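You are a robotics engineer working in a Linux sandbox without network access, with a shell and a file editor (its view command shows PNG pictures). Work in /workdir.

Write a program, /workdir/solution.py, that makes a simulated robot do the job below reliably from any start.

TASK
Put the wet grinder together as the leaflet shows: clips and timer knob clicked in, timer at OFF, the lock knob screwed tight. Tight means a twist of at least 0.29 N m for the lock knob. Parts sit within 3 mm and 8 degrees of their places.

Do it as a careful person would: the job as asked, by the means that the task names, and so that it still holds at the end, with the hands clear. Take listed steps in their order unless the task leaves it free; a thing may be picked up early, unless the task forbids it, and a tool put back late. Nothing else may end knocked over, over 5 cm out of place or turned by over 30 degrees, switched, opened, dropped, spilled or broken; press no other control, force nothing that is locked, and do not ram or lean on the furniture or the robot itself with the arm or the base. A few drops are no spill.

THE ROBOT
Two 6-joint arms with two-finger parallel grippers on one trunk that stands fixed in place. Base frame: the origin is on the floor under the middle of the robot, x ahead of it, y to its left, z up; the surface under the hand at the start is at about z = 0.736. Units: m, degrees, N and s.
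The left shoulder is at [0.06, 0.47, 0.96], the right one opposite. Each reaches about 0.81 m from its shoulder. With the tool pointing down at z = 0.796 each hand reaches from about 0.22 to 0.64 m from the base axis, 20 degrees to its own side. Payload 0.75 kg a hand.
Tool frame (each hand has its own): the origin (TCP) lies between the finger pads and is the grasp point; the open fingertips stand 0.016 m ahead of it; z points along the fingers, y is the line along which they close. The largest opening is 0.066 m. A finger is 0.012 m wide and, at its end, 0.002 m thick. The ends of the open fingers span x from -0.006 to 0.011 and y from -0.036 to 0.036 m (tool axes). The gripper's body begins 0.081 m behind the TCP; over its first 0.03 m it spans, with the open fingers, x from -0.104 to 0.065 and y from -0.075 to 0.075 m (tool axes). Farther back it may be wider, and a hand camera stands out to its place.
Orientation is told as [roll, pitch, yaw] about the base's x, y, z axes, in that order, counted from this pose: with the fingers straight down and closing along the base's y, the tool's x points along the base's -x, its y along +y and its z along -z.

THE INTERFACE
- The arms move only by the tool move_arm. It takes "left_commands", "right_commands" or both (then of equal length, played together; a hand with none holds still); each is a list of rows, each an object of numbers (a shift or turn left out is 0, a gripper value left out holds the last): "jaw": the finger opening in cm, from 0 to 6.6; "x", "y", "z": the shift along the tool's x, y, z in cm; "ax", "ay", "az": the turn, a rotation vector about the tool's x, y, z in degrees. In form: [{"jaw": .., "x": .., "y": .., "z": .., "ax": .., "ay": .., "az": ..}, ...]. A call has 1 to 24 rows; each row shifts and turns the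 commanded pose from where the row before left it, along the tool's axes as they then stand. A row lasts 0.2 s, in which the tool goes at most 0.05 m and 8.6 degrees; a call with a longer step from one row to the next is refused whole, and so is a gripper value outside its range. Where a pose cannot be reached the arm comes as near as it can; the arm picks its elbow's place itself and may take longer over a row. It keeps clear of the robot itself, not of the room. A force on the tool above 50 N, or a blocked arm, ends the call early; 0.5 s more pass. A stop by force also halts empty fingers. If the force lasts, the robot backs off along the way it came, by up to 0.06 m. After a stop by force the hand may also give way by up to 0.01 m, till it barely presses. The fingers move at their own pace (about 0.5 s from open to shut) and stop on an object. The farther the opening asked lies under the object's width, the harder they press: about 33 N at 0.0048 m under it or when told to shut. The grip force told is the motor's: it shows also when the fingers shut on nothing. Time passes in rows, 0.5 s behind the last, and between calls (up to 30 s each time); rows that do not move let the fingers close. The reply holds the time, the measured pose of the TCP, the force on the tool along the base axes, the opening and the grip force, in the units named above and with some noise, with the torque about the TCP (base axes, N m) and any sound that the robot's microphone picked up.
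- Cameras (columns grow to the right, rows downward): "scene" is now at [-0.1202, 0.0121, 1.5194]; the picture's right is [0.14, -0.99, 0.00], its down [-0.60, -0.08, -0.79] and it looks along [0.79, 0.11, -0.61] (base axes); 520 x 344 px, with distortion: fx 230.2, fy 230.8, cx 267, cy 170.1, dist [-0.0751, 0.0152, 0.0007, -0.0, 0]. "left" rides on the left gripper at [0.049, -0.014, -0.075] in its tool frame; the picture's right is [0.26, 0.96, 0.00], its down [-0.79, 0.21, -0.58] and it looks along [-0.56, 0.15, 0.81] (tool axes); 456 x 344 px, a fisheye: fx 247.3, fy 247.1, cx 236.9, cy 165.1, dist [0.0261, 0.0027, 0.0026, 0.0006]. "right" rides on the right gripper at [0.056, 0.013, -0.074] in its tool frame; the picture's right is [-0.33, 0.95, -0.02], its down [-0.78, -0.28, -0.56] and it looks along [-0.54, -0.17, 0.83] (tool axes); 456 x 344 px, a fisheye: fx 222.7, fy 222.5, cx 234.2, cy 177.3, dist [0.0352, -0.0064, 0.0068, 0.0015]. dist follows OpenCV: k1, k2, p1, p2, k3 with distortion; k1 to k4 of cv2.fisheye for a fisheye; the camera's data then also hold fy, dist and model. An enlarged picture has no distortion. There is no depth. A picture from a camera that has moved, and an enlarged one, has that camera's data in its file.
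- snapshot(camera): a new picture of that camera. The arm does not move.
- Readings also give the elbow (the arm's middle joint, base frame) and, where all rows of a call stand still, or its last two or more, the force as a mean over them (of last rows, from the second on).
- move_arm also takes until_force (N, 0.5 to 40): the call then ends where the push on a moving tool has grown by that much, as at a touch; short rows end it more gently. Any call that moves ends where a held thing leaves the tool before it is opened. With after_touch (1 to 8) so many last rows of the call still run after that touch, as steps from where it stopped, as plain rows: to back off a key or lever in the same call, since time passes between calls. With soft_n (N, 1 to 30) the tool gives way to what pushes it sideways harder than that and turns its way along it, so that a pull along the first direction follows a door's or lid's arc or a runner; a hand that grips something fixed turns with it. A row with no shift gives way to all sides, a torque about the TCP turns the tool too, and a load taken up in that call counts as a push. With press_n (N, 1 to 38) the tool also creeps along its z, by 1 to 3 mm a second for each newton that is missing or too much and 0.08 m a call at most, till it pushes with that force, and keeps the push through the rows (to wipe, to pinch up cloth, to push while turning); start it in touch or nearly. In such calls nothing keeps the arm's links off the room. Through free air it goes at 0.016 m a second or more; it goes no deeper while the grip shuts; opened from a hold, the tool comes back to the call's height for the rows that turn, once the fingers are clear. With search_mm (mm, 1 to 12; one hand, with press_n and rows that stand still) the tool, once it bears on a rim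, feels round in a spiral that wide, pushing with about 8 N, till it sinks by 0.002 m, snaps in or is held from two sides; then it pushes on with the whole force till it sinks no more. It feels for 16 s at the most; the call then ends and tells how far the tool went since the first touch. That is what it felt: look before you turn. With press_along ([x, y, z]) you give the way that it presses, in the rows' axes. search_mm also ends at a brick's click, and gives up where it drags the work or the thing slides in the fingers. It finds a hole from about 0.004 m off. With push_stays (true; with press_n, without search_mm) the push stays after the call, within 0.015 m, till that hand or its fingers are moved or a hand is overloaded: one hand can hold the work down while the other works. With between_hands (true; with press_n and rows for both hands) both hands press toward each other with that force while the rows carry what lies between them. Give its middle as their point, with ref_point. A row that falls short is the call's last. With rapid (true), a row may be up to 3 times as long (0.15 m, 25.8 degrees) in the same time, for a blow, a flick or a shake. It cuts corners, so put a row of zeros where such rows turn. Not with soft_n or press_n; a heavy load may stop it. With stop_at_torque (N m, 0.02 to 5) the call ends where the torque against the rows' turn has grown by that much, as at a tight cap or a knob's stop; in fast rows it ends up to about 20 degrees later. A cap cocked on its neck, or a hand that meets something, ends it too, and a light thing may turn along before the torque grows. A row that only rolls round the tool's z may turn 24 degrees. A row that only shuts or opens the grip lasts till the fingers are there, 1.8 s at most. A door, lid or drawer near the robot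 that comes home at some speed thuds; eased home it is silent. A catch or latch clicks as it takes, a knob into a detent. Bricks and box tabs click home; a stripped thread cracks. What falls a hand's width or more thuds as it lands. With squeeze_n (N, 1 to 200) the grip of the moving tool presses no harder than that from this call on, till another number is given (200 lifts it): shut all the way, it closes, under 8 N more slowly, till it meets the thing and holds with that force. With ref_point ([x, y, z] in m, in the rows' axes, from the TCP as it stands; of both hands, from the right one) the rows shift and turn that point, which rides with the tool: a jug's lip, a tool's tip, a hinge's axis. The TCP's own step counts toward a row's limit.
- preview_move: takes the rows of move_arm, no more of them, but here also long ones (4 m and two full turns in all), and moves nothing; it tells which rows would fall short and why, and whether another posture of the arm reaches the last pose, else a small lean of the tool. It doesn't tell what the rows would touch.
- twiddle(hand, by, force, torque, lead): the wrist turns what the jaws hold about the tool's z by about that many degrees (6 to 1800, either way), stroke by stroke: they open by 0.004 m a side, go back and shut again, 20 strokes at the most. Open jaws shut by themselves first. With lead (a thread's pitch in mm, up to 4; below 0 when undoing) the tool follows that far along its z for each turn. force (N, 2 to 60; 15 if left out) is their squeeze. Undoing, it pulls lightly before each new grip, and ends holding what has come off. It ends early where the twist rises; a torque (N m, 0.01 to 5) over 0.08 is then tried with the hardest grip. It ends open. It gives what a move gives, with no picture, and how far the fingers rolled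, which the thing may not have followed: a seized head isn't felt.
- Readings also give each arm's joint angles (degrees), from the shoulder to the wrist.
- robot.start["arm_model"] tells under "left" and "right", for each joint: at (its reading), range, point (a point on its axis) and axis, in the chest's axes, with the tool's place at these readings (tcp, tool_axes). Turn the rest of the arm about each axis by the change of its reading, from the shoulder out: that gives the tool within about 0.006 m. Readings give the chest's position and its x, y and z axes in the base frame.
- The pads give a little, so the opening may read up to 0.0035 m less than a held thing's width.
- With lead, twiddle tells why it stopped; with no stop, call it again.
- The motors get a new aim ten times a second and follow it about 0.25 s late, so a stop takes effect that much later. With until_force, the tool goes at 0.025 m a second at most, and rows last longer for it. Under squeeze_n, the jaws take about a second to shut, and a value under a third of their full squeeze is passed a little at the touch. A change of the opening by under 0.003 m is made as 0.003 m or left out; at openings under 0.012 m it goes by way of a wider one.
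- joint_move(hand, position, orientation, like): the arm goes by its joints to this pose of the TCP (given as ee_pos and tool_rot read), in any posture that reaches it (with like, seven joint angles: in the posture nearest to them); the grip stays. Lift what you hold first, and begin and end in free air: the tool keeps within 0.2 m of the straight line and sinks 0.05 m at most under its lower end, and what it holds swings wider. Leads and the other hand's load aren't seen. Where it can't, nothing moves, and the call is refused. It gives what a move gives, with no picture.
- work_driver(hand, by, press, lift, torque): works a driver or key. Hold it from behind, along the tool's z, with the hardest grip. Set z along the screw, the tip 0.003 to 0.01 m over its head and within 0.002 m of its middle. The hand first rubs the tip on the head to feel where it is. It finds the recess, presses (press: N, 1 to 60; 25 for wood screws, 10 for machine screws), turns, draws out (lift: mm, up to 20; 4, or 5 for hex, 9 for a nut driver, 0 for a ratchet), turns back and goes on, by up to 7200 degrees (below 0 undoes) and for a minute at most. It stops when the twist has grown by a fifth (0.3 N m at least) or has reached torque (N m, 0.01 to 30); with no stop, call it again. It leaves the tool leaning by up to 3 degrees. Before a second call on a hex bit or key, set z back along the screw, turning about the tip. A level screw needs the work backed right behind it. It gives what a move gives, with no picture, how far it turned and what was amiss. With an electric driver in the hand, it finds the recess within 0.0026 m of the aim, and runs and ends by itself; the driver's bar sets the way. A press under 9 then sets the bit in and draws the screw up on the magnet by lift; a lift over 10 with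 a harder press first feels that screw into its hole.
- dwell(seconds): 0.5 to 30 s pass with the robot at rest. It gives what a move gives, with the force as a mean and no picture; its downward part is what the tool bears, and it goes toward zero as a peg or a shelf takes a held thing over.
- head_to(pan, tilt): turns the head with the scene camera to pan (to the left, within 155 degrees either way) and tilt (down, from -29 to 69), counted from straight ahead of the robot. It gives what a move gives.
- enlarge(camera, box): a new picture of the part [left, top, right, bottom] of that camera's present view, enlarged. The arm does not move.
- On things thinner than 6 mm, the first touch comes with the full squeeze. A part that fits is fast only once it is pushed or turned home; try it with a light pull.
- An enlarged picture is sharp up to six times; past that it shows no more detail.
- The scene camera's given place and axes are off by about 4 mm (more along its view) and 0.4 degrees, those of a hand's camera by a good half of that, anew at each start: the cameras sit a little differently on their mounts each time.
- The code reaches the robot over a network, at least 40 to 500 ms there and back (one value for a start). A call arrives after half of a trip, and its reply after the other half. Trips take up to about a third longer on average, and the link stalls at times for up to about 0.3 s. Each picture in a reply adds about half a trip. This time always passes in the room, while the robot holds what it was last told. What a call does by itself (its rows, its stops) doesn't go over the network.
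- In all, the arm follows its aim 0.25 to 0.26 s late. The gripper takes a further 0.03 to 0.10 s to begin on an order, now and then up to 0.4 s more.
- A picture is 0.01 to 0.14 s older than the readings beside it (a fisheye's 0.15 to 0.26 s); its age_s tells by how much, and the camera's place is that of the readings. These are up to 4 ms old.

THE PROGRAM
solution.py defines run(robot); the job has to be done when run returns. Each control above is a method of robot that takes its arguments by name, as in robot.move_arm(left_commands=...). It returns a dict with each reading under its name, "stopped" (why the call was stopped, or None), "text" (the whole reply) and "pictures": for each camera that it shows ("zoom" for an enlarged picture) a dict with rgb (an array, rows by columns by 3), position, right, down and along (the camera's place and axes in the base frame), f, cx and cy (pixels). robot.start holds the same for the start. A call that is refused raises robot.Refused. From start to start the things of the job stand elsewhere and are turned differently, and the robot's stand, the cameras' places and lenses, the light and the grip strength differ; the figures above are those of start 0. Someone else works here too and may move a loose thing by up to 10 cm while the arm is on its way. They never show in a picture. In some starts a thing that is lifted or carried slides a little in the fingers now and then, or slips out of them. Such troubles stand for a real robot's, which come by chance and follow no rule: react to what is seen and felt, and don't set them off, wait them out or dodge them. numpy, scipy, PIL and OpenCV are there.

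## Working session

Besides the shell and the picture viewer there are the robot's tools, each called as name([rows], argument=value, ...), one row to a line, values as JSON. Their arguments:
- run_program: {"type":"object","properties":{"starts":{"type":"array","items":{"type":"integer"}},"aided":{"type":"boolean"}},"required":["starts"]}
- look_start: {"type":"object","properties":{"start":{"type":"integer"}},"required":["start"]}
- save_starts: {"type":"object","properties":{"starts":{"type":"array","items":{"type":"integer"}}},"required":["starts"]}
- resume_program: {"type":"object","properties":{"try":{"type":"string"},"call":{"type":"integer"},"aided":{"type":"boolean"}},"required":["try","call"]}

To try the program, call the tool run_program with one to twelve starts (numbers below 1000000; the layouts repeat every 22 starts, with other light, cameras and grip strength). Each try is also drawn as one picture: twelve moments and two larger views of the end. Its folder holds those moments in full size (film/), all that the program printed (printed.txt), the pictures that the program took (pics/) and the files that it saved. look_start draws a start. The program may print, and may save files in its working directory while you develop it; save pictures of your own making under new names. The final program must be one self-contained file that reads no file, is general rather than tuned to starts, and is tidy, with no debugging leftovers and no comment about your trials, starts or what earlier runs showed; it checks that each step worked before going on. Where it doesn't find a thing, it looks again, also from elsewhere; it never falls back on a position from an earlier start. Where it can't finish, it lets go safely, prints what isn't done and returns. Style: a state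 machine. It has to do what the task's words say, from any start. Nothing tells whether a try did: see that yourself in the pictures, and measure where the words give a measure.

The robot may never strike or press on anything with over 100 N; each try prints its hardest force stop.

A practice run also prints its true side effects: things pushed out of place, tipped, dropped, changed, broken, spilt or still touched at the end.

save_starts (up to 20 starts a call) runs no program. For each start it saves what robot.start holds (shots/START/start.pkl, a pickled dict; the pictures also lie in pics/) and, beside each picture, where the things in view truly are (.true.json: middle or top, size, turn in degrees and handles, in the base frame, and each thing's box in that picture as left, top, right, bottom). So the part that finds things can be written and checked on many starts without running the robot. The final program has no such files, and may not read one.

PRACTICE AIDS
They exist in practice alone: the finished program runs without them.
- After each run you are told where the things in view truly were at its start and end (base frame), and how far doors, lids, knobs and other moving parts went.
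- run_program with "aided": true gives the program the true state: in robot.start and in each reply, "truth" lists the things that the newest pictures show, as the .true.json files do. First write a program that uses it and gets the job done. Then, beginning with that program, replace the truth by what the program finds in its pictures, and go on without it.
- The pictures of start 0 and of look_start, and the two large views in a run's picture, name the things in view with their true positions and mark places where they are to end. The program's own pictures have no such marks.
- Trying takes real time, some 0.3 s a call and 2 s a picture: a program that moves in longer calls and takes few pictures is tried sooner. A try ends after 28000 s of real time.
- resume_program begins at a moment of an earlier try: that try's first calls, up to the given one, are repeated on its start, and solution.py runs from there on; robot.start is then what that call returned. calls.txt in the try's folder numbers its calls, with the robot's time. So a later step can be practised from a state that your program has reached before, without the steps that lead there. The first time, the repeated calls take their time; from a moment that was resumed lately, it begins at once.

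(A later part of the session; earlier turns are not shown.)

```bash
cd /workdir && cat src/50_scene.py
```

```text
# ---------------------------------------------------------------- finding things

CELL = 4 * MM
GRID = np.stack(np.meshgrid(np.arange(0.18, 0.92, CELL), np.arange(-0.64, 0.64, CELL), 0.0, indexing="ij"), -1)[:, :, 0]
CUBE = np.array([(x, y, z) for x in (-1, 1) for y in (-1, 1) for z in (-1, 1)])


class Palette:
    """Sorts colours by their log ratios of red and of blue to green."""
    NAMES = ("wood", "table", "grey", "yellow", "red", "blue", "green")

    def __init__(self):
        self.centres = np.array([(0.23, -0.45), (-0.16, -0.16), (0.03, -0.08), (0.27, -1.15), (0.85, -0.25),
                                 (-0.42, 0.38), (-0.46, -0.55)])
        self.widths = np.array([(0.07, 0.1), (0.06, 0.08), (0.06, 0.08), (0.1, 0.3), (0.25, 0.3), (0.2, 0.2), (0.15, 0.15)])
        self.wood_light = 165.0

    def classify(self, rgb):
        tone = np.log(rgb + 5)
        hue = tone[..., [0, 2]] - tone[..., 1:2]
        odds = np.exp(-0.5 * (((hue[..., None, :] - self.centres) / self.widths) ** 2).sum(-1)) / self.widths.prod(1)
        return hue, odds / (odds.sum(-1, keepdims=True) + 1e-9)

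    def adapt(self, rgb):
        """Takes on the light and the colour cast of a picture of the table."""
        rgb = rgb[rgb.max(-1) > 70]
        for _ in range(3):
            hue, shares = self.classify(rgb)
            for k in range(3):
                self.centres[k] = np.average(hue, axis=0, weights=shares[:, k] + 1e-9)
        self.wood_light = np.average(rgb.max(-1), weights=shares[:, 0] + 1e-9)

    def share(self, colour, rgb):
        if colour == "glare":
            return rgb[..., :2].min(-1) > 235
        shares = self.classify(rgb)[1]
        low, high = {"dark": (-1, 0.55), "grey": (0.2, 1.1), "white": (0.62, 9)}.get(colour, (None, None))
        if low is None:
            return shares[..., self.NAMES.index(colour)]
        light = rgb.max(-1) / self.wood_light
        return shares[..., 2] * np.clip(0.5 + 4 * np.minimum(light - low, high - light), 0, 1)


class Eye:
    """A camera that takes whole and enlarged pictures."""

    def __init__(self, robot, name, camera):
        self.robot, self.name, self.camera = robot, name, camera
        self.lens = View(robot.start["pictures"][name], camera)
        self.palette = Palette()

    def whole(self):
        return View(self.robot.snapshot(camera=self.name)["pictures"][self.name], self.camera)

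    def zoom(self, points):
        uv = self.lens.project(points)
        low = np.clip(uv.min(0), 0, self.lens.size - 30)
        high = np.clip(uv.max(0), low + 30, self.lens.size)
        reply = self.robot.enlarge(camera=self.name, box=np.r_[low, high].tolist())
        return View(reply["pictures"]["zoom"], self.camera)

    def close_up(self, point, radius):
        return self.zoom(point + radius * (CUBE * [1, 1, 0]) @ self.camera.world[:3, :3].T)


class Scene:
    """Where the table, the boards and the parts are."""

    def __init__(self, robot, belief, arms):
        self.robot, self.belief, self.arms = robot, belief, arms
        self.parts = [Part(kind) for kind in catalogue() for _ in range(max(1, len(kind.seats)))]
        self.base, self.drum, self.cradle = (self.named(name)[0] for name in ("base", "drum", "cradle"))
        self.table = Body(Shape(box(100, 1200, -900, 900, -200, 0, drawn=False)))
        belief.put(self.table, None, pose((0, 0, 0.74)), spread((0, 0, 8), 0))
        self.deck = Body(DECK)
        self.boards = []
        self.helper = None  # the arm that holds the work down while the other works
        self.sides = {arm: self.table.at + (0.57, arm.sign * 0.29, 0) for arm in arms}
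        self.front = None  # the table's near edge, as a line that gives x for y
        self.palette = Palette()
        self.head = Eye(robot, "scene", Frame())
        self.eyes = {arm: Eye(robot, arm.side, arm.camera) for arm in arms}

    def named(self, name):
        return [part for part in self.parts if part.name == name]

    def known(self, *without):
        return [part for part in self.parts if part.found and part not in without]

    def screens(self):
        """All that can stand in the way of a look."""
        return self.known() + [body for arm in self.arms for body in arm.fingers]

    def obstacles(self, *without):
        hand = [self.helper.palm, *self.helper.fingers] if self.helper else []
        return self.known(*without) + self.boards + [self.table, self.deck] + hand

    def in_drum(self, point):
        return self.drum.done and np.linalg.norm((point - self.drum.at) * FLAT) < 0.09

    def supports(self, part):
        """What the part can lie on, from the table up, each with its height."""
        tops = [(self.table, 0)] + [(board, BOARD) for board in self.boards]
        tops += [(body, TOPS[body.name]) for body in self.known(part) if body.name in TOPS]
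        return sorted(((body, body.point(top * MM * UP)[2]) for body, top in tops), key=lambda support: support[1])

    def ground(self, points, part=None, brink=3 * MM):
        """The points let down onto what is under them, or onto a board whose edge is nearer than the brink."""
        points = np.array(points, float)
        for body, height in self.supports(part):
            margin = brink if body in self.boards else 3 * MM
            points[body.distance(points * FLAT + (height - 4 * MM) * UP, margin + MM) < margin, 2] = height
        return points

    def grounded(self, part, T, eye):
        """A pose moved along the line of sight onto the highest support that is then under it."""
        middle, bottom = apply(T, part.shape.middle), apply(T, part.cloud())[:, 2].min()
        for _, height in self.supports(part)[::-1]:
            shift = (middle - eye) * (height - bottom) / (middle - eye)[2]
            if abs(self.ground([middle + shift], part, min(part.shape.half[:2].min(), 0.02))[0, 2] - height) < MM:
                break
        return shifted(T, shift)

    # the table and the boards

    def overview(self):
        return self.head.zoom(GRID[[0, -1]][:, [0, 160, -1]].reshape(-1, 3) + (self.table.at[2] + 0.02) * UP)

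    def survey(self, pan):
        """Finds the base, which tells the table's height and the size of the parts, and then all else."""
        self.robot.head_to(pan=pan, tilt=47)
        told = camera_pose(self.robot.snapshot(camera="scene")["pictures"]["scene"])
        self.belief.put(self.head.camera, None, told, spread(5, 0.4))
        wide = self.overview()
        self.palette.adapt(sample(wide.rgb, wide.project(self.ground(GRID[30:140, 40:-40]))))
        self.map_table(wide)
        for wanted in ([self.base], self.parts):
            self.search(self.head, wide, wanted)
            if not self.base.found:
                raise Trouble("the base is not to be seen")
            self.map_table(wide)

    def map_table(self, view):
        level = GRID + self.table.at[2] * UP
        rgb = sample(view.rgb, view.project(level))
        green = self.palette.share("table", rgb) > 0.5
        green &= rgb[..., 1] > 0.62 * np.median(rgb[green, 1])
        green = cv2.morphologyEx(green.astype(np.uint8), cv2.MORPH_OPEN, np.ones((2, 7)))
        self.table_area = cv2.fillConvexPoly(0 * green, cv2.convexHull(cv2.findNonZero(green)), 1) > 0
        y, x = GRID[0, 60:-60, 1], GRID[self.table_area.argmax(0)[60:-60], 0, 0]
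        self.front = np.polyfit(y, x, 1)

        wood = self.palette.share("wood", sample(view.rgb, view.project(level + BOARD * MM * UP))) > 0.5
        wood[wood] = view.unhidden(level[wood] + BOARD * MM * UP, [self.base] * self.base.found)
        wood = cv2.morphologyEx((wood & self.table_area).astype(np.uint8), cv2.MORPH_OPEN, np.ones((3, 3)))
        _, patches = cv2.connectedComponents(wood)
        wood &= np.bincount(patches.ravel())[patches] > 24
        self.boards = []
        for side in (-1, 1):
            cells = GRID[(wood > 0) & (side * (GRID[..., 1] - self.corridor(wood)) > 0)]
            if len(cells) > 300:
                corners = cv2.boxPoints(cv2.minAreaRect(np.float32(cells[:, :2] / MM)))
                shape = Shape(Block([(x, y, z) for x, y in corners for z in (-100, BOARD)], drawn=False))
                self.boards.append(Body(shape, parent=self.table))

    @staticmethod
    def corridor(wood):
        """The y that parts the wood into a left and a right board."""
        y, split = GRID[wood > 0, 1], 0.0
        for _ in range(5):
            if y.min() < split < y.max():
                split = (np.percentile(y[y < split], 90) + np.percentile(y[y > split], 10)) / 2
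        return split

    # parts

    def unexplained(self, part, view):
        """The ground's cells, and those in front of which is something unknown and not much larger than the part."""
        ground = self.ground(GRID, part) + 3 * MM * UP
        rgb = sample(view.rgb, view.project(ground))
        strange = self.palette.share("wood", rgb) + self.palette.share("table", rgb) < 0.7
        strange[strange] = view.unhidden(ground[strange], self.screens())
        low = ground[..., 2] < self.table.at[2] + 0.015
        if part.shape.reach < 0.12:
            large = cv2.blur(np.float32(strange & low), (20, 20)) > 0.85
            strange &= cv2.dilate(np.uint8(large), np.ones((23, 23))) == 0
        return ground, strange & self.table_area & (part.handled | low)

    def candidates(self, part, view):
        """Spots of the ground, best first, over which a patch has the part's colour and size."""
        ground, strange = self.unexplained(part, view)
        share = self.palette.share(part.kind.colour, sample(view.rgb, view.project(ground))) * strange
        width = np.sqrt(part.shape.half[0] * part.shape.half[1]) / CELL
        patch = cv2.GaussianBlur(share, (0, 0), 0.6 * width) - 0.8 * cv2.GaussianBlur(share, (0, 0), 1.5 * width)
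        peaks = (patch == cv2.dilate(patch, np.ones((5, 5)))) & (patch > max(0.03, 0.2 * patch.max()))
        spots = ground[peaks][np.argsort(-patch[peaks])[:9 if part.kind.tint < 0.2 else 5]] - 3 * MM * UP
        sight = view.camera.at - spots
        return spots + sight * [1, 1, 0] / sight[:, 2:] * min(part.shape.half.min(), BASE_TOP * MM)

    def guesses(self, part, view, spot):
        """Poses near a spot, best first, in which the part's outline meets edges."""
        pixel, reach, scored = view.pixel_size(spot), part.shape.reach, []
        blur = float(np.clip(round(0.03 * reach / pixel), 1, 5))
        leans = [np.eye(3)] + [turn(angle * DEG) for turn in (rot_x, rot_y) for angle in (-16, 16) if self.in_drum(spot)]
        sizes = (0.965, 1.035, 1) if part is self.base else (1,)
        for size, rest in [(size, lean @ rest) for size in sizes for lean in leans for rest in part.kind.rests]:
            part.parent, part.scale = None, size * self.belief.scale
            for yaw in np.arange(0, part.kind.period(rest), 6 if reach > 0.08 else 12):
                part.T = part.resting(spot, rot_z(yaw * DEG) @ rest)
                _, uv, normals = view.outline(part, self.known(), 2 * blur + 1)
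                if len(uv) > 10:
                    shift, score = view.best_shift(uv, normals, int((8 * MM + 0.4 * reach) / pixel), blur)
                    moved = view.project(part.middle + np.diag([MM, MM, 0]))
                    by = np.linalg.solve((moved[:2] - moved[2]).T / MM, shift)
                    scored.append((score, shifted(part.T, np.r_[by, 0])))
        best = []
        for score, T in sorted(scored, key=lambda entry: -entry[0]):
            if all(np.linalg.norm(difference(T, other)[3:]) > 40 * DEG for other in best):
                best.append(T)
        return [self.grounded(part, T, view.camera.at) for T in best[:2 + len(leans)]]

    def try_pose(self, part, view, T):
        """Fits the part from a pose on the ground; gives how well edges and colour bear it out."""
        radius = part.shape.half[:2].min() * 0.8 if part.last_seen and part.shape.reach < 0.08 else 6 * MM
        around = self.ground(apply(T, part.shape.middle) + radius * CUBE, part)[:, 2]
        uneven = np.ptp(around) > MM or self.in_drum(T[:3, 3])
        rise = 6 if uneven else 1.5 if part.name == "stone" else 0.4
        tilt = 10 if uneven and part.last_seen else 0.3
        self.belief.put(part, self.table, inverse(self.table.T) @ T, spread((20, 20, rise), (tilt, tilt, 15)))
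        match, = self.belief.fit([(view, part)], self.screens(), (9, 6, 4, 3, 2)[2 * (part.shape.reach < 0.08):])
        fitting = min(self.tinted(part, view) / part.kind.tint, self.apart(part, view) / 0.4)
        hidden = len(view.outline(part)[0]) - match.count
        if part is self.base and not self.stub_shows(view):
            fitting = min(fitting, 0.6)
        refuted = sum(np.linalg.norm(point - part.at) < 6 * MM for point in part.last_seen)
        score = match.score * match.count / (match.count + 4 + 0.3 * hidden) * min(1.0, fitting) * 0.85 ** refuted
        return 0.0 if self.implausible(part) or score > 0.4 and self.bared(part, view) > 0.42 else score

    def implausible(self, part):
        """Whether a part would be inside another, or high over the table though no hand has lifted it."""
        points = apply(part.world, part.cloud())
        aloft = not part.handled and points[:, 2].min() > self.table.at[2] + 0.05
        return aloft or any(other.distance(part.middle[None], MM)[0] < -2 * MM or (other.distance(points, MM) < MM).mean() > 0.7
                            for other in self.known(part))

    def tinted(self, part, view, *also):
        """The share of the part that shows in its colour."""
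        rgb = view.colours(part, self.screens())
        return sum(self.palette.share(colour, rgb).sum() for colour in (part.kind.colour, *also)) / (len(rgb) + 1)

    def stub_shows(self, view):
        """Whether the base has its dark timer stub where its pose would put it."""
        inner, outer = (np.median(sample(view.rgb, view.project(self.base.point(MM * (STUB + r * Round.spokes(1, 0.3))))))
                        for r in (4.5, 11))
        return inner < 0.7 * outer

    def apart(self, part, view):
        """The share of the ground around a part that shows bare, as it does not around a picture of the part."""
        ring = self.ground(part.middle + (part.shape.reach + 4 * MM) * Round.spokes(1, 0.15), part)
        ring = ring[view.unhidden(ring + MM * UP, self.screens() + [part])]
        rgb = sample(view.rgb, view.project(ring))
        bare = self.palette.share("wood", rgb) + self.palette.share("table", rgb)
        return np.maximum(bare, ring[:, 2] > self.table.at[2] + 0.02).sum() / (len(ring) + 0.1)

    def trial(self, part, view, T):
        """The score and the pose that a fit from a pose would give."""
        memory = self.belief.remember()
        result = self.try_pose(part, view, T), view, part.world
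        self.belief.recall(memory)
        return result

    @staticmethod
    def rivals(part, view, T):
        """Turned or shifted poses that are easily mistaken for a given one."""
        angles = [a for a in (-12, 12, 90, 180, 270) if abs(a) < part.kind.period(np.eye(3))]
        pivots = [apply(T, part.shape.middle), T[:3, 3]][:1 + (np.linalg.norm(part.shape.middle[:2]) > MM)]
        aside = 0.1 * part.shape.reach * unit((T[:3, 3] - view.camera.at) * FLAT)
        return [about(pivot, rot_z(a * DEG)) @ T for pivot in pivots for a in angles] + [shifted(T, s * aside) for s in (-1, 1)]

    def search(self, eye, wide, wanted):
        """Looks for those of the wanted parts that are missing."""
        ground = self.ground(GRID[self.table_area][::3])
        self.palette = eye.palette = Palette()
        self.palette.adapt(sample(wide.rgb, wide.project(ground[wide.shows(wide.project(ground))])))
        views = []
        for part in sorted((p for p in wanted if not p.found), key=lambda p: -p.shape.reach):
            part.found = bool(part.lost_at_seat and self.in_seat(part, eye) or self.on_ground(part, eye, wide, views))

    def on_ground(self, part, eye, wide, views):
        """Whether a missing part shows lying somewhere. The close-ups that this takes are added to the views."""
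        best, reach = (0, None, None), part.shape.reach
        for spot in self.candidates(part, wide):
            middle = spot + part.shape.half[2] * UP
            radius = max(1.15 * reach, reach + 0.02, 0.15 * np.linalg.norm(middle - eye.camera.at))
            view = next((v for v, r in views if r < 1.4 * radius
                         and v.shows(v.project(middle), 1.1 * reach / v.pixel_size(middle))), None)
            if view is None:
                view = eye.close_up(middle, radius)
                views.append((view, radius))
            best = max([best] + [self.trial(part, view, T) for T in self.guesses(part, view, spot)], key=first)
            if best[0] > 0.55:
                break
        before = 0.25
        while best[0] > before + 0.03:
            before, view, T = best
            best = max([best] + [self.trial(part, view, rival) for rival in self.rivals(part, view, T)], key=first)
        score, view, T = best
        found = score > (0.68 if part is self.base else 0.44)
        if found:
            self.try_pose(part, view, self.grounded(part, T, view.camera.at))
            self.read_mark(part, view)
            note("found", part.name, float(score), float(self.bared(part, view)), part.at)
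        return found

    def in_seat(self, part, eye):
        """Whether a part shows in its seat."""
        memory, self.palette = self.belief.remember(), eye.palette
        self.belief.put(part, part.seat.parent, part.seat.T, spread((2, 2, 3), 3))
        if eye.lens.shows(eye.lens.project(part.middle)):
            view = eye.close_up(part.middle, part.shape.reach + 0.04)
            match = self.belief.observe(view, [part], self.screens(), []).get(part)
            note("in seat", part.name, match and match.score, self.tinted(part, view), self.bared(part, view))
            if match and match.score > 0.4 and self.tinted(part, view) > part.kind.tint and self.bared(part, view) < 0.34:
                return True
        self.belief.recall(memory)
        return False

    def bared(self, part, view):
        """How clearly the edges show that the part should hide."""
        others, scores = [body for body in self.screens() if body is not part], []
        for body in self.known(part):
            points, uv, normals = view.outline(body, others)
            scores += list(view.agreement(uv, normals)[part.hides(body.point(points), view.camera.at)]) if len(uv) else []
        return sum(scores) / (len(scores) + 30)

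    def hiding_places(self, part):
        """Where the hands should look for a part that the head does not see."""
        top = self.base.point(BASE_TOP * MM * UP)
        places = part.last_seen[-1:] + part.last_seen[:-1][:1]
        for arm, side in self.sides.items():
            places += [top + (x, arm.sign * 0.06, 0) for x in (0.06, -0.06)] + [side + (x, 0, 0) for x in (0.15, -0.1)]
        return self.ground(places)

    def read_mark(self, part, view):
        """Turns the timer knob round if its white mark shows on the other half of its fin."""
        if part.name == "timer knob":
            points = part.point(np.array([(s * x, y, 24.6) for s in (1, -1) for y in (-1.5, 0, 1.5) for x in range(5, 12)]) * MM)
            if view.unhidden(points, self.screens()).all() and unit(part.local(view.camera.at))[2] > 0.4:
                ahead, behind = sample(view.rgb, view.project(points))[:, 1].reshape(2, 3, -1).mean(2).max(1)
                if behind > 1.3 * ahead:
                    part.T = part.T @ pose(R=rot_z(np.pi))

    # looking from a hand

    def calibrate_camera(self, arm):
        """Finds how the camera sits on its hand from where it shows the fingers."""
        view = self.eyes[arm].lens
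        start = self.belief.sweep(view, arm.fingers, arm.fingers)
        self.belief.fit([(view, finger) for finger in arm.fingers], arm.fingers, (6, 4, 3, 2, 1.5), start)

    def look(self, arm, lead=(), view=None):
        """Updates the belief from a picture of a hand's camera; gives the parts that are not where they were expected."""
        view, self.palette = view or self.eyes[arm].whole(), self.eyes[arm].palette
        groups = [[part for part in lead if (part is arm.held) == held] for held in (False, True)]
        bodies = [self.drum] if arm.held is self.drum else self.known()  # glimpses through the drum's bore mislead
        amiss = self.amiss(view, self.belief.observe(view, bodies, self.screens(), groups))
        for part in set(lead) - set(amiss):
            self.read_mark(part, view)
        return amiss

    def watch(self, arm):
        """Sees from the head where a hand has a part that blocks its own camera's view."""
        view = self.head.close_up(arm.held.at - 0.06 * UP, 0.27)
        self.belief.observe(view, [arm.held, self.base], self.screens() + [arm.palm], [[arm.held]])

    def inspect(self, arm, part, *beside):
        """Looks at a part that may have been nudged or lie tilted; tells whether it is there."""
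        view, memory, results = self.eyes[arm].whole(), self.belief.remember(), []
        for handicap, doubt in ((0, spread((1, 1, 0.2), (0.2, 0.2, 2))), (0.15, spread((5, 5, 3), (12, 12, 8)))):
            self.belief.recall(memory)
            self.belief.loosen(part, doubt)
            there = (self.base if part.done else part) not in self.look(arm, [part, *beside], view)
            score = Match(view, part, self.screens(), 1).score - handicap
            results.append((there and (score > 0.35 or not handicap), score, self.belief.remember()))
            if part.done or score > 0.6:
                break
        there, _, memory = max(results, key=lambda result: result[:2])
        self.belief.recall(memory)
        return there

    def amiss(self, view, matches):
        built = {part: match.count * (match.score - SEEN) for part, match in matches.items() if part.done and part.name != "stone"}
        turned = self.cradle in built and matches[self.cradle].count * (matches[self.cradle].score - 0.42) < -25
        amiss = [self.base] * int(sum(built.values()) < -8 or turned)
        grips = [arm.grip for arm in self.arms]
        colourless = [part for part in self.named("clip") if part in matches and part.parent not in grips
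                      and self.tinted(part, view, "wood", "glare") < 0.45]
        return amiss + [part for part, match in matches.items() if not part.done and (match.score < SEEN or part in colourless)]

    def check_base(self):
        """Looks whether the base has moved, and finds it again if it has."""
        view = self.head.close_up(self.base.middle, 0.3)
        built, memory, fits = [part for part in self.parts if part.done], self.belief.remember(), []
        for shift, turn in ((0.5, 0.3), (15, 4), (45, 10)):
            self.belief.recall(memory)
            self.belief.loosen(self.base, spread((shift, shift, 0), (0, 0, turn)))
            matches = self.belief.observe(view, built, self.screens(), [])
            fits.append((sum(match.count * match.score for match in matches.values()) - shift, self.belief.remember()))
            if self.base in matches and matches[self.base].score > 0.7:
                break
        self.belief.recall(max(fits, key=first)[1])
        if self.cradle in matches:
            self.check_cradle(view)

    def check_cradle(self, view):
        """Finds how far the cradle is turned on the shaft."""
        cradle, screens = self.cradle, self.screens() + [arm.palm for arm in self.arms]
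        start, fits = cradle.T, [(0.25, cradle.T)]
        for angle in range(-90, 90, 3):
            cradle.T = start @ pose(R=rot_z(angle * DEG))
            _, uv, normals = view.outline(cradle, screens)
            fits.append((view.agreement(uv, normals, 1).sum() / (len(uv) + 20) + 0.05 * (angle == 0), cradle.T))
        cradle.T = max(fits, key=first)[1]
        self.belief.loosen(cradle, spread(0, (0, 0, 3 * (cradle.T is not start))))
```

```bash
cd /workdir && cat src/60_planner.py
```

```text
# ---------------------------------------------------------------- planning holds and ways

PICK_GAP, RELEASE_GAP = 14 * MM, 7 * MM  # how much wider than a part the fingers open
HOVER = 35 * MM
ANY = (-np.inf, np.inf)
LEDGE = [pose(R=rot_z(a * DEG)) @ place(-133, 0, BASE_TOP + 27.9) for a in (-24, -12, 0, 12)]  # for a stone, beside the drum


def distances(points, obstacles, limit):
    low, high = (f(points.reshape(-1, 3), axis=0) for f in (np.min, np.max))
    near = [body for body in obstacles
            if np.linalg.norm(body.middle - np.clip(body.middle, low, high)) < 1.1 * body.shape.reach + limit]
    return np.min([np.full(points.shape[:-1], limit)] + [body.distance(points, limit) for body in near], axis=0)


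def strain(arm, poses, care, shoulder=ANY):
    """How awkward hand poses are for an arm whose shoulder should stay in a range; infinite where it does not reach them.

    The more care a heavy load or a fine fit needs, the more a stretched elbow counts.
    """
    q = arm.joints(poses)
    _, _, elbow, roll, pitch, spin = np.moveaxis(np.abs(q) / DEG, -1, 0)
    cost = ((0.12 + care) * (np.maximum(56 - elbow, 0) / 10) ** 2 + (np.maximum(47 - elbow, 0) / 9) ** 2
            + 0.2 * (roll / 70) ** 2 + 0.2 * (np.maximum(28 - pitch, 0) / 8) ** 2 + 0.25 * (spin / 140) ** 4)
    cost = cost + np.minimum(0.6 * np.abs(q[..., 1] - np.clip(q[..., 1], *shoulder)) / DEG, 5)
    return np.where(leeway(q) > 1.5 * DEG, cost, np.inf)


def crowding(arm, T, opening, obstacles, most=5 * MM, every=1):
    """How tight it is around the hand in a pose; infinite where it does not fit."""
    points, need = (values[::every] for values in arm.cloud(min(opening, WIDEST)))
    gaps = distances(apply(T, points), obstacles, 2 * most)
    for shaft in [apply(inverse(T), body.point(SHAFT)) for body in obstacles if body.name == "base"]:
        gaps, need = np.r_[gaps, arm.palm.shape.distance(shaft).min() - 3 * MM], np.r_[need, most]
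    room = min((gaps / np.minimum(need, most)).min(), gaps.min() / MM)
    return 1.5 * (2 - room) ** 3 + 100 * max(0.7 - room, 0) ** 2 if gaps.min() > -0.5 * most else np.inf


def stop_short(arm, T, opening, obstacles, slack, berth=5 * MM, every=1):
    """The cost of the lack of room around a pose, and how far over it, up to a slack, the hand best stops."""
    best = (np.inf, 0.0)
    for height in np.arange(slack, -MM, -5 * MM):
        cost = crowding(arm, shifted(T, height * UP), opening, obstacles, berth, every)
        best = min(best, (cost + 400 * height, height))
        if cost >= best[0]:
            break
    return best


class Options:
    """The poses in which a hand can hold a part that stands somewhere, by hold and by like turn of the part.

    Each of the helps is a cost, a spin of the cradle and a motion that brings the hand where the arm reaches better.
    """
    slack = 0.0  # how much higher the hand may stay where room is short

    def __init__(self, arm, part, where, grips, widths, extra, rise, obstacles, helps=(), shoulder=ANY):
        care = part.mass
        if part.name == "clip" and np.allclose(where, part.seat.world):
            care, where, obstacles = 1.0, part.goal, [body for body in obstacles if body.name != "stone"]
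        self.arm, self.widths, self.obstacles, self.berth = arm, widths, obstacles, part.kind.berth
        self.poses = (where @ part.sized(part.kind.alike))[None] @ grips[:, None]
        slant = self.poses[..., 2, 1]
        self.cost = np.where((self.poses[..., 2, 2] < 0.05) & (np.abs(slant) < 0.6), extra[:, None] + (slant / 0.3) ** 2, np.inf)
        fair = np.isfinite(self.cost)
        helps = [(0, 0, np.eye(4)), *helps]
        costs = [cost + sum(strain(arm, pose(z * UP) @ motion @ self.poses[fair], care, shoulder) for z in (0, rise))
                 for cost, _, motion in helps]
        self.spins = np.zeros(fair.shape)
        self.spins[fair] = np.array([spin for _, spin, _ in helps])[np.argmin(costs, axis=0)]
        self.cost[fair] += np.min(costs, axis=0)
        self.crowding, self.checks = np.zeros(fair.shape), np.zeros(fair.shape, int)

    def spin(self, hold):
        return self.spins[hold, self.cost[hold].argmin()]

    def best(self, hold=None):
        """The cost, the hold and the pose of the best option; the room is checked only as far as is needed."""
        while True:
            h = self.cost.min(1).argmin() if hold is None else hold
            index = h, self.cost[h].argmin()
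            if self.checks[index] == 2 or np.isinf(self.cost[index]):
                return self.cost[index], h, self.poses[index]
            every = 1 if self.checks[index] else 11
            cost = stop_short(self.arm, self.poses[index], self.widths[h], self.obstacles, self.slack, self.berth, every)[0]
            self.cost[index] += cost - self.crowding[index]
            self.crowding[index], self.checks[index] = cost, self.checks[index] + 1

    def favour(self, other, weight):
        """Prefers, for each hold, the poses in which the wrist stands as in the other's best."""
        best = other.poses[range(len(other.cost)), other.cost.argmin(1)]
        self.cost += weight * ((self.arm.joints(self.poses) - self.arm.joints(best[:, None]))[..., [3, 5]] ** 2).sum(-1)

    def shun(self, hands):
        """Makes the poses dearer in which the hand is turned as in one of these."""
        for hand in hands:
            self.cost += 2 * ((self.poses[..., :3, :3] * hand[:3, :3]).sum((-1, -2)) > 1 + 2 * np.cos(20 * DEG))

    def by_hold(self):
        return np.array([self.best(h)[0] for h in range(len(self.cost))])


class Plan:
    """Which arm takes a part in which hold, where it sets it down on the way, and how far the cradle is spun for it."""

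    def __init__(self, cost, arm, part, hold, hand, stopover=None, spin=0.0):
        self.cost, self.arm, self.part, self.stopover, self.spin = cost, arm, part, stopover, spin
        self.width = part.kind.holds[hold].width * part.scale
        self.seat, self.hand, self.grip = part.seat, hand, inverse(part.world) @ hand

    def over(self, height):
        """The hand's pose at a height over its hold on the part as that now stands."""
        return self.arm.above(self.part.world @ self.grip, height)

    def turned(self, angle):
        """The same plan with the hand farther round the part's axis."""
        plan = copy.copy(self)
        plan.grip = pose(R=rot_z(angle)) @ self.grip
        plan.hand = self.part.world @ plan.grip
        return plan


class Planner:
    def __init__(self, scene):
        self.scene = scene
        self.uneven = []  # places on the boards where nothing should be set down
        self.failed = []  # plans that did not work out
        self.fouling = {}  # by arm and kind: how near the hand comes to the part itself in each hold

    def rise(self, part):
        """How high over its seat a part is free to move sideways."""
        bottom = apply(part.seat.world, part.cloud())[:, 2].min()
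        rim = self.scene.drum.point(self.scene.drum.shape.top * UP)[2] if "cradle" in (part.name, part.kind.on) else 0
        return max(part.entry, rim - bottom) + 10 * MM

    def options(self, arm, part, where, gap, rise, extra, helps=(), shoulder=ANY):
        grips = self.grips(part, part.kind.holds)
        widths = [hold.width * part.scale + gap for hold in part.kind.holds]
        if (arm, part.kind) not in self.fouling:
            self.fouling[arm, part.kind] = np.array([crowding(arm, part.world @ T, width - gap + PICK_GAP, [part], 2.5 * MM)
                                                     for T, width in zip(grips, widths)])
        return Options(arm, part, where, grips, widths, extra + self.fouling[arm, part.kind], rise,
                       self.scene.obstacles(part), helps, shoulder)

    @staticmethod
    def shoulder_ranges(arm, part, point):
        """The shoulder's angles for taking a part at a point and for setting it down. It may not lift a stone far out."""
        if part.name != "stone":
            return ANY, ANY
        angle = np.clip(arm.joints(tool_pose(point, heading_of(point - arm.root[:3, 3]), 22 * DEG))[1], 28 * DEG, 47 * DEG)
        return (-np.inf, angle), (angle, np.inf)

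    @staticmethod
    def grips(part, holds):
        grips = part.sized([hold.T for hold in holds])
        grips[:, :3, 3] += (part.scale - 1) * grips[:, :3, :3] @ FINGERTIP
        return grips

    def spins(self, part):
        angles = np.arange(-180, 180, 15) * DEG if part.kind.on == "cradle" else []
        return [(1 + 0.5 * abs(angle), angle, about(self.scene.base.at, rot_z(angle))) for angle in angles]

    def plan(self, part):
        """The easiest way to bring a part to its seat."""
        arms, own = self.scene.arms, np.array([hold.cost for hold in part.kind.holds])
        if part.mass > HEAVY:
            arms = [min(arms, key=lambda arm: np.linalg.norm(part.at - arm.shoulder.at))]
        take, seat, lower, plans = {}, {}, {}, []
        for arm in arms:
            higher, lower[arm] = self.shoulder_ranges(arm, part, part.at)
            take[arm] = self.options(arm, part, part.world, PICK_GAP, HOVER, 0 * own, [(3, 0, arm.leaning(part.at, 12 * DEG))], higher)
            take[arm].shun([plan.hand for plan in self.failed if plan.arm is arm and plan.part is part])
            options = self.options(arm, part, part.seat.world, RELEASE_GAP, part.entry + 7 * MM, own, self.spins(part), lower[arm])
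            options.slack = part.kind.slack
            seat[arm] = options.by_hold()
            take[arm].favour(options, 0.4 * (part.mass > HEAVY))
            costs = take[arm].by_hold() + seat[arm]
            h = costs.argmin()
            plans.append(Plan(costs[h], arm, part, *take[arm].best(h)[1:], spin=options.spin(h)))
        best, detour = min(plans, key=lambda plan: plan.cost), 5.0
        if best.cost > detour + min(costs.min() for costs in seat.values()):
            legs = []
            for where in self.stopovers(part):
                down = [self.options(arm, part, where, RELEASE_GAP, HOVER, take[arm].cost.min(1) + detour, (), lower[arm])
                        for arm in arms if np.isfinite(take[arm].cost).any()]
                up = [self.options(arm, part, where, PICK_GAP, HOVER, seat[arm], (), self.shoulder_ranges(arm, part, where[:3, 3])[0])
                      for arm in arms if np.isfinite(seat[arm]).any()]
                legs += [(a.cost.min() + b.cost.min(), a, b, where) for a in down for b in up
                         if a.cost.min() + b.cost.min() < best.cost]
            for bound, down, up, where in sorted(legs, key=lambda leg: leg[0]):
                if bound > best.cost - 0.5:
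                    break
                if down.cost.min() + up.best()[0] < best.cost and down.best()[0] + up.best()[0] < best.cost:
                    best = Plan(down.best()[0] + up.best()[0], down.arm, part, *take[down.arm].best(down.best()[1])[1:], where)
        return best

    def stopovers(self, part):
        """Free places on the boards, the base and the fitted cover where a part can lie for a new hold."""
        scene, base = self.scene, self.scene.base
        radius = np.linalg.norm(part.shape.half[:2])
        top = base.shape.solids[0].corners
        middle, half = (top.max(0) + top.min(0)) / 2, np.ptp(top, axis=0) / 2 - radius - 6 * MM
        rim = [middle + half * (x, y, 0) for s in (-1, 1) for t in np.linspace(-0.85, 0.85, 7) for x, y in ((s, t), (t, s))]
        rim += list(0.06 * Round.spokes(1, 0.7))
        spots = scene.ground(np.vstack([base.point(rim), GRID[::3, ::3].reshape(-1, 3)]), part)
        foot = radius * (0.65 if part.name == "stone" else 1) + 4 * MM
        around = scene.ground(spots[:, None] + foot * Round.spokes(1, 0.7), part, -3 * MM)
        free = distances(spots + 8 * MM * UP, scene.known(part, base), 0.1) > radius + 8 * MM
        free &= (np.ptp(around[..., 2], axis=1) < MM) & (spots[:, 2] > scene.table.at[2] + MM)
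        for point in self.uneven + [base.at, scene.drum.at]:
            free &= np.linalg.norm((spots - point)[:, :2], axis=1) > radius + 0.07
        free &= np.linalg.norm(spots - base.point(MM * np.array(STUB)), axis=1) > radius + 8 * MM
        free |= (around[..., 2] > base.point(0.17 * UP)[2]).all(1)
        far = np.max([np.linalg.norm((spots - arm.root[:3, 3])[:, :2], axis=1) for arm in scene.arms], axis=0)
        on_base = np.arange(len(spots)) < len(rim)
        chosen, free = list(np.flatnonzero(free & on_base)), free & ~on_base
        for _ in range(16):
            if free.any():
                chosen.append(np.where(free, far, np.inf).argmin())
                free &= np.linalg.norm(spots - spots[chosen[-1]], axis=1) > 0.03
        rest = part.kind.rests[1 if part.name == "clip" else 0]
        ledge = [T for T in base.world @ base.sized(LEDGE) if distances(T[:3, 3], scene.known(part, base, scene.drum), 0.1) > radius]
        return ledge * (part.name == "stone") + [part.resting(spots[k], rot_z(yaw * DEG) @ rest)
                                                 for k in chosen for yaw in np.arange(0, part.kind.period(rest), 20)]

    def settings(self, arm, where, rise):
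        """The options for setting down the held part as it now lies in the hand."""
        return Options(arm, arm.held, where, arm.hand.seen_from(arm.held)[None], [arm.width + RELEASE_GAP], np.zeros(1),
                       rise, self.scene.obstacles(arm.held), [(4, 0, arm.leaning(where[:3, 3], 4 * DEG))],
                       (arm.q[1], np.inf) if arm.spent else ANY)

    def placing(self, arm, where, rise, like=None):
        """The best pose of the hand, or the one like a given pose, for setting down the held part at a place, if there is one."""
        options = self.settings(arm, where, rise)
        options.slack = arm.held.kind.slack
        if like is not None:
            likeness = (options.poses[..., :3, :3] * like[:3, :3]).sum((-1, -2))
            options.cost[likeness < likeness.max()] = np.inf
        cost, _, T = options.best()
        return T if cost < np.inf else None

    def resting_place(self, arm):
        """The free place where the held part is most easily set down, if there is one."""
        places = [(self.settings(arm, where, HOVER), where) for where in self.stopovers(arm.held)]
        best = (np.inf, None)
        for options, where in sorted(places, key=lambda place: place[0].cost.min()):
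            if options.cost.min() < best[0] and options.best()[0] < best[0]:
                best = (options.best()[0], where)
        return best[1]

    def pressing(self, part, busy):
        """The plan for pressing on a part with the shut fingertips."""
        presses, plans = CLIP_PRESSES if part.name == "clip" else KNOB_PRESSES, []
        helps = [(0.4 * cost, spin, motion) for cost, spin, motion in self.spins(part) if not self.scene.helper]
        for arm in (arm for arm in self.scene.arms if arm is not self.scene.helper):
            extra = np.array([press.cost for press in presses]) + 0.5 * (arm is not busy)
            options = Options(arm, part, part.world, self.grips(part, presses), 0 * extra, extra, 10 * MM,
                              self.scene.obstacles(part), helps)
            cost, h, T = options.best()
            plans.append(Plan(cost, arm, part, 0, T, spin=options.spin(h)))
        return self.cheapest(plans, f"no hand can press the {part.name}")

    def steadying(self, arm, stone):
        """The pose in which shut fingertips rest on a stone's outer end, leaning away from the other hand."""
        outward = unit((stone.at - self.scene.cradle.at) * FLAT)
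        R = rotation(25 * DEG * np.cross(UP, outward)) @ rot_z(heading_of(outward) - arm.sign * np.pi / 2) @ FINGERS_DOWN
        return pose(stone.at + stone.scale * (14 * outward + 28 * UP) * MM - R @ FINGERTIP, R)

    @staticmethod
    def cheapest(plans, complaint):
        best = min(plans, key=lambda plan: plan.cost)
        if np.isinf(best.cost):
            raise Trouble(complaint)
        return best

    # drawing things nearer

    def base_shift(self, worth):
        """The straight shift that brings the base nearest to the arms, clear of all else, if it gains enough reach."""
        scene, base = self.scene, self.scene.base
        foot = base.shape.solids[1]
        outline = foot.surface(0.02)
        outline = outline[(outline[:, 2] < 2 * MM) & (foot.distance(outline + 0.02 * UP) > -MM)]
        outline = base.point(np.vstack([outline + z * UP for z in (-0.04, 0.005, 0.015, 0.04)]))
        shifts = np.array([(x, y, 0) for x in np.arange(0, -0.2, -0.005) for y in np.arange(-0.08, 0.081, 0.005)])
        length, moved = np.linalg.norm(shifts, axis=1), outline + shifts[:, None]
        overhang = (np.polyval(scene.front, moved[..., 1]) - moved[..., 0]).max(1)
        left, right = (np.linalg.norm((base.at + shifts - arm.root[:3, 3])[:, :2], axis=1) for arm in scene.arms)
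        cost = (np.maximum(right, 0.53) + 1.5 * np.maximum(right, 0.6) + 0.4 * np.maximum(left, 0.53)
                + np.maximum(left, 0.6) + 3 * np.maximum(left, 0.62) + 0.1 * length + 1.2 * np.maximum(overhang, 0))
        free = (overhang < 40 * MM) & (moved[..., 0].min(1) > 0.205) & (cost < cost[length.argmin()] - worth) & (length > 9 * MM)
        needs = [(other, other.distance(outline, (3 if other in scene.boards else 8) * MM).min() - MM)
                 for other in scene.boards + scene.known(base)]
        for shift in shifts[free][np.argsort(cost[free])]:
            if all(other.distance(outline + share * shift, 8 * MM).min() > need
                   for share in np.linspace(1, 0, 12) for other, need in needs):
                return shift
        return None

    def pulling(self, shift, busy):
        """The plan for taking the base by its shaft so as to shift it, if an arm reaches."""
        base, plans = self.scene.base, []
        for arm in self.scene.arms:
            own = np.array([hold.cost for hold in base.kind.holds]) + 0.3 * (arm is not busy)
            options = self.options(arm, base, base.world, 2 * PICK_GAP, HOVER, own)
            options.cost += 4 * (1 - (options.poses[..., :3, 1] @ unit(shift)) ** 2)
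            options.cost += 2 * (arm.joints(options.poses)[..., 5] / (100 * DEG)) ** 4
            cost, h, T = options.best()
            plans += [Plan(cost, arm, base, h, T)] * int(cost < np.inf)
        return min(plans, key=lambda plan: plan.cost, default=None)

    @staticmethod
    def towing(arm, step):
        """Postures that draw the fingertips along a step.

        The hand swings round them, so that waist and wrist do the work and shoulder and elbow stand still.
        """
        T, shoulder, postures = arm.hand.world, arm.shoulder.at * FLAT, []
        tip, wrist = apply(T, np.array([FINGERTIP, -WRIST * UP])) * FLAT
        reach, hand = np.linalg.norm(wrist - shoulder), np.linalg.norm(wrist - tip)
        side = np.sign(np.cross(shoulder - tip, wrist - tip)[2])
        for share in eased(int(np.linalg.norm(step) / (4 * MM)) + 3):
            inward = shoulder - tip - share * step
            cos = (inward @ inward + hand ** 2 - reach ** 2) / (2 * np.linalg.norm(inward) * hand)
            turn = heading_of(inward) + side * np.arccos(np.clip(cos, -1, 1)) - heading_of(wrist - tip)
            q = arm.joints(shifted(about(tip, rot_z(turn)) @ T, share * step))
            if not -0.35 < cos < 1 or leeway(q) < 0:
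                break
            postures.append(np.r_[q[0], arm.q[1:3], q[3:]])
        return np.array(postures)

    def skimming(self, arm):
        """Postures in which the elbow raises the held part a little, it is towed nearer as far as there is room, and set down."""
        part, obstacles, bend = arm.held, self.scene.obstacles(arm.held), np.eye(6)[2] * DEG
        points = np.vstack([apply(part.seen_from(arm.hand), part.cloud()), arm.cloud(arm.width)[0][::3]])

        def room(q):
            return distances(apply(arm.pose_at(q), points), obstacles, 10 * MM).min()

        way = [arm.q - bend, arm.q - 2.5 * bend]
        for q in self.towing(arm, 0.1 * unit((arm.shoulder.at - part.at) * FLAT)):
            if room(q - 2.5 * bend) < 5 * MM:
                break
            way.append(q - 2.5 * bend)
        while room(way[-1]) > 0 and leeway(way[-1]) > -3 * DEG:
            way.append(way[-1] + 0.4 * bend)
        return np.array(way)

    # turning things on the shaft

    @staticmethod
    def arc(arm, T, hub, angle):
        """How a hand that holds something as in T best turns it about the vertical: a cost, where it starts, how far it gets."""
        step = np.copysign(5 * DEG, angle)
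        ring = np.array([about(hub, rot_z(k * step)) for k in range(144)]) @ T
        costs = strain(arm, ring, 0)
        costs[1:][np.abs(np.diff(arm.joints(ring), axis=0)).max(1) > 15 * DEG] = np.inf
        for count in range(min(int(angle / step) + 1, 60), 0, -1):
            worst = np.lib.stride_tricks.sliding_window_view(costs, count + 1).max(1)
            if worst.min() < 0.75:
                return worst.min(), ring[worst.argmin()], step * min(angle / step, count)
        return np.inf, T, 0.0

    def stroke(self, part, angle, busy):
        """The plan for taking a part that sits on the shaft so as to turn it by as much of an angle as can be."""
        plans = []
        for arm in self.scene.arms:
            options = self.options(arm, part, part.world, PICK_GAP, 0, np.array([hold.cost for hold in part.kind.holds]))
            for h in np.unique(options.poses[:, 0, 2, 0].round(1), return_index=True)[1]:
                cost, T, spin = self.arc(arm, options.poses[h, 0], part.at, angle)
                cost += part.kind.holds[h].cost + 0.5 * (arm is not busy) + 2 * abs(angle) / max(abs(spin), DEG)
                cost += crowding(arm, T, options.widths[h], self.scene.obstacles()) + strain(arm, shifted(T, HOVER * UP), 0)
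                plans.append(Plan(cost, arm, part, h, T, spin=spin))
        return self.cheapest(plans, f"no hand can turn the {part.name}")

    # ways through free air

    @staticmethod
    def ladder(arm, q, ceiling):
        """Postures that raise the hand step by step, drawing it in where the arm does not reach."""
        rungs, T = [q], arm.pose_at(q)
        while T[2, 3] < ceiling:
            T = arm.above(T, 15 * MM)
            for _ in range(12):
                q = arm.joints(T)
                if q[4] >= min(18 * DEG, rungs[0][4]) and abs(q[3] - rungs[-1][3]) < 15 * DEG:
                    break
                T = pose(T[:3, 3], arm.pose_at(np.r_[q[:3], rungs[-1][3:]])[:3, :3])
            if leeway(q) < -2 * DEG:
                break
            rungs.append(q)
        return np.array(rungs)

    @staticmethod
    def paced(corners, pace):
        """Postures, one for each row, along a line of postures, with a rest at its peak for the shoulder to get there."""
        corners = np.vstack([np.linspace(a, b, int(np.abs(b - a).max() / 0.1) + 2)[:-1]
                             for a, b in zip(corners, corners[1:])] + [corners[-1:]])
        poses = [forward(q)[0] for q in corners]
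        steps = np.array([difference(b, a) for a, b in zip(poses, poses[1:])])
        rows = np.max([np.linalg.norm(steps[:, :3], axis=1) / 0.042, np.linalg.norm(steps[:, 3:], axis=1) / (7.8 * DEG),
                       np.abs(np.diff(corners, axis=0)).max(1) / (14 * DEG)], axis=0) / pace
        way = np.r_[0, np.cumsum(rows + 1e-6)]
        peak = (corners[:, 1] + corners[:, 2] / 2).argmin()
        stations = np.sort(np.r_[eased(int(way[-1]) + 3) * way[-1], [way[peak]] * 4 * int(0.01 < way[peak] < way[-1] - 0.01)])
        return np.array([np.interp(stations, way, joint) for joint in corners.T]).T

    def route(self, arm, goal, jaw, lift):
        """Postures that raise the hand by at least the lift and lead it, with what it holds, over everything to a pose."""
        widths = np.linspace(arm.width, min(jaw, WIDEST), int(abs(jaw - arm.width) / 0.025 + 1.8))
        points, obstacles = np.vstack([arm.cloud(width)[0][::3] for width in widths]), self.scene.obstacles(arm.held)
        if arm.held:
            points = np.vstack([points, apply(arm.held.seen_from(arm.hand), arm.held.cloud())])
        if leeway(arm.joints(goal)) < -2 * DEG:
            raise Trouble(f"the {arm.side} arm does not reach that far")
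        ladders = [self.ladder(arm, q, self.scene.table.at[2] + 0.36) for q in (arm.q, arm.joints(goal))]
        heights = [np.array([arm.pose_at(q)[2, 3] for q in ladder]) for ladder in ladders]
        best = (-np.inf, 0, 0)
        for level in np.arange(min(h[0] for h in heights), max(h[-1] for h in heights) + 0.02, 0.02):
            i, j = (min((h < max(level, h[0] + least)).sum(), len(h) - 1) for h, least in zip(heights, (lift, 0)))
            corners = self.crossing(arm, ladders[0][i], ladders[1][j])
            way = np.vstack([np.linspace(a, b, int(np.abs((b - a) * [3, 3, 2, 1, 1, 0.5]).max() / 0.1) + 2)
                             for a, b in zip(corners, corners[1:])])
            need = (30 if len(corners) > 2 and arm.load < LIGHT else 17 + 1.5 * arm.load) * MM  # a quick, stretched arm sinks
            room = min(distances(apply(arm.pose_at(self.levelled(arm, q, goal)), points), obstacles, need).min() for q in way)
            best = max(best, (room - need - 0.01 * level, i, j))
            if room >= min(need, 0.1 * np.abs(corners[-1] - corners[0]).max() - 2 * MM):
                break
        _, i, j = best
        corners = np.vstack([ladders[0][:i], self.crossing(arm, ladders[0][i], ladders[1][j]), ladders[1][:j][::-1]])
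        return np.array([self.levelled(arm, q, goal) for q in self.paced(corners, 0.55 if arm.load > LIGHT else 1.0)])

    @staticmethod
    def crossing(arm, a, b):
        """The corners of the way between two postures.

        Where it is stretched, the arm first goes up in shoulder and elbow, then down in both.
        """
        if min(a[2], b[2]) > arm.stretched - 3 * DEG * (arm.load < LIGHT):
            return np.array([a, b])
        foot = a + (b - a) * np.clip((a[2] - arm.stretched) / (a[2] - b[2] + 1e-9), 0, 1)
        start, end = (foot, b) if b[2] < a[2] else (a, foot)
        top = (end if b[2] < a[2] else start).copy()
        top[1:3] = np.minimum(start, end)[1:3] - 0.6 * DEG * (arm.load > LIGHT and not arm.spent)
        top[4] = min(top[4] + ((end if b[2] < a[2] else start) - top).sum(), HIGHEST[4])
        return np.array([a, start, top, end, b])

    @staticmethod
    def levelled(arm, q, goal):
        """The posture with the wrist set so that the hand leans as much as at its goal and a heavy load stays level."""
        if arm.load < HEAVY:
            return q
        T = arm.pose_at(q)
        upright = rotation(np.cross(T[:3, :3] @ goal[2, :3], UP))
        return np.r_[q[:3], arm.joints(about(apply(T, -WRIST * UP), upright) @ T)[3:]]
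```

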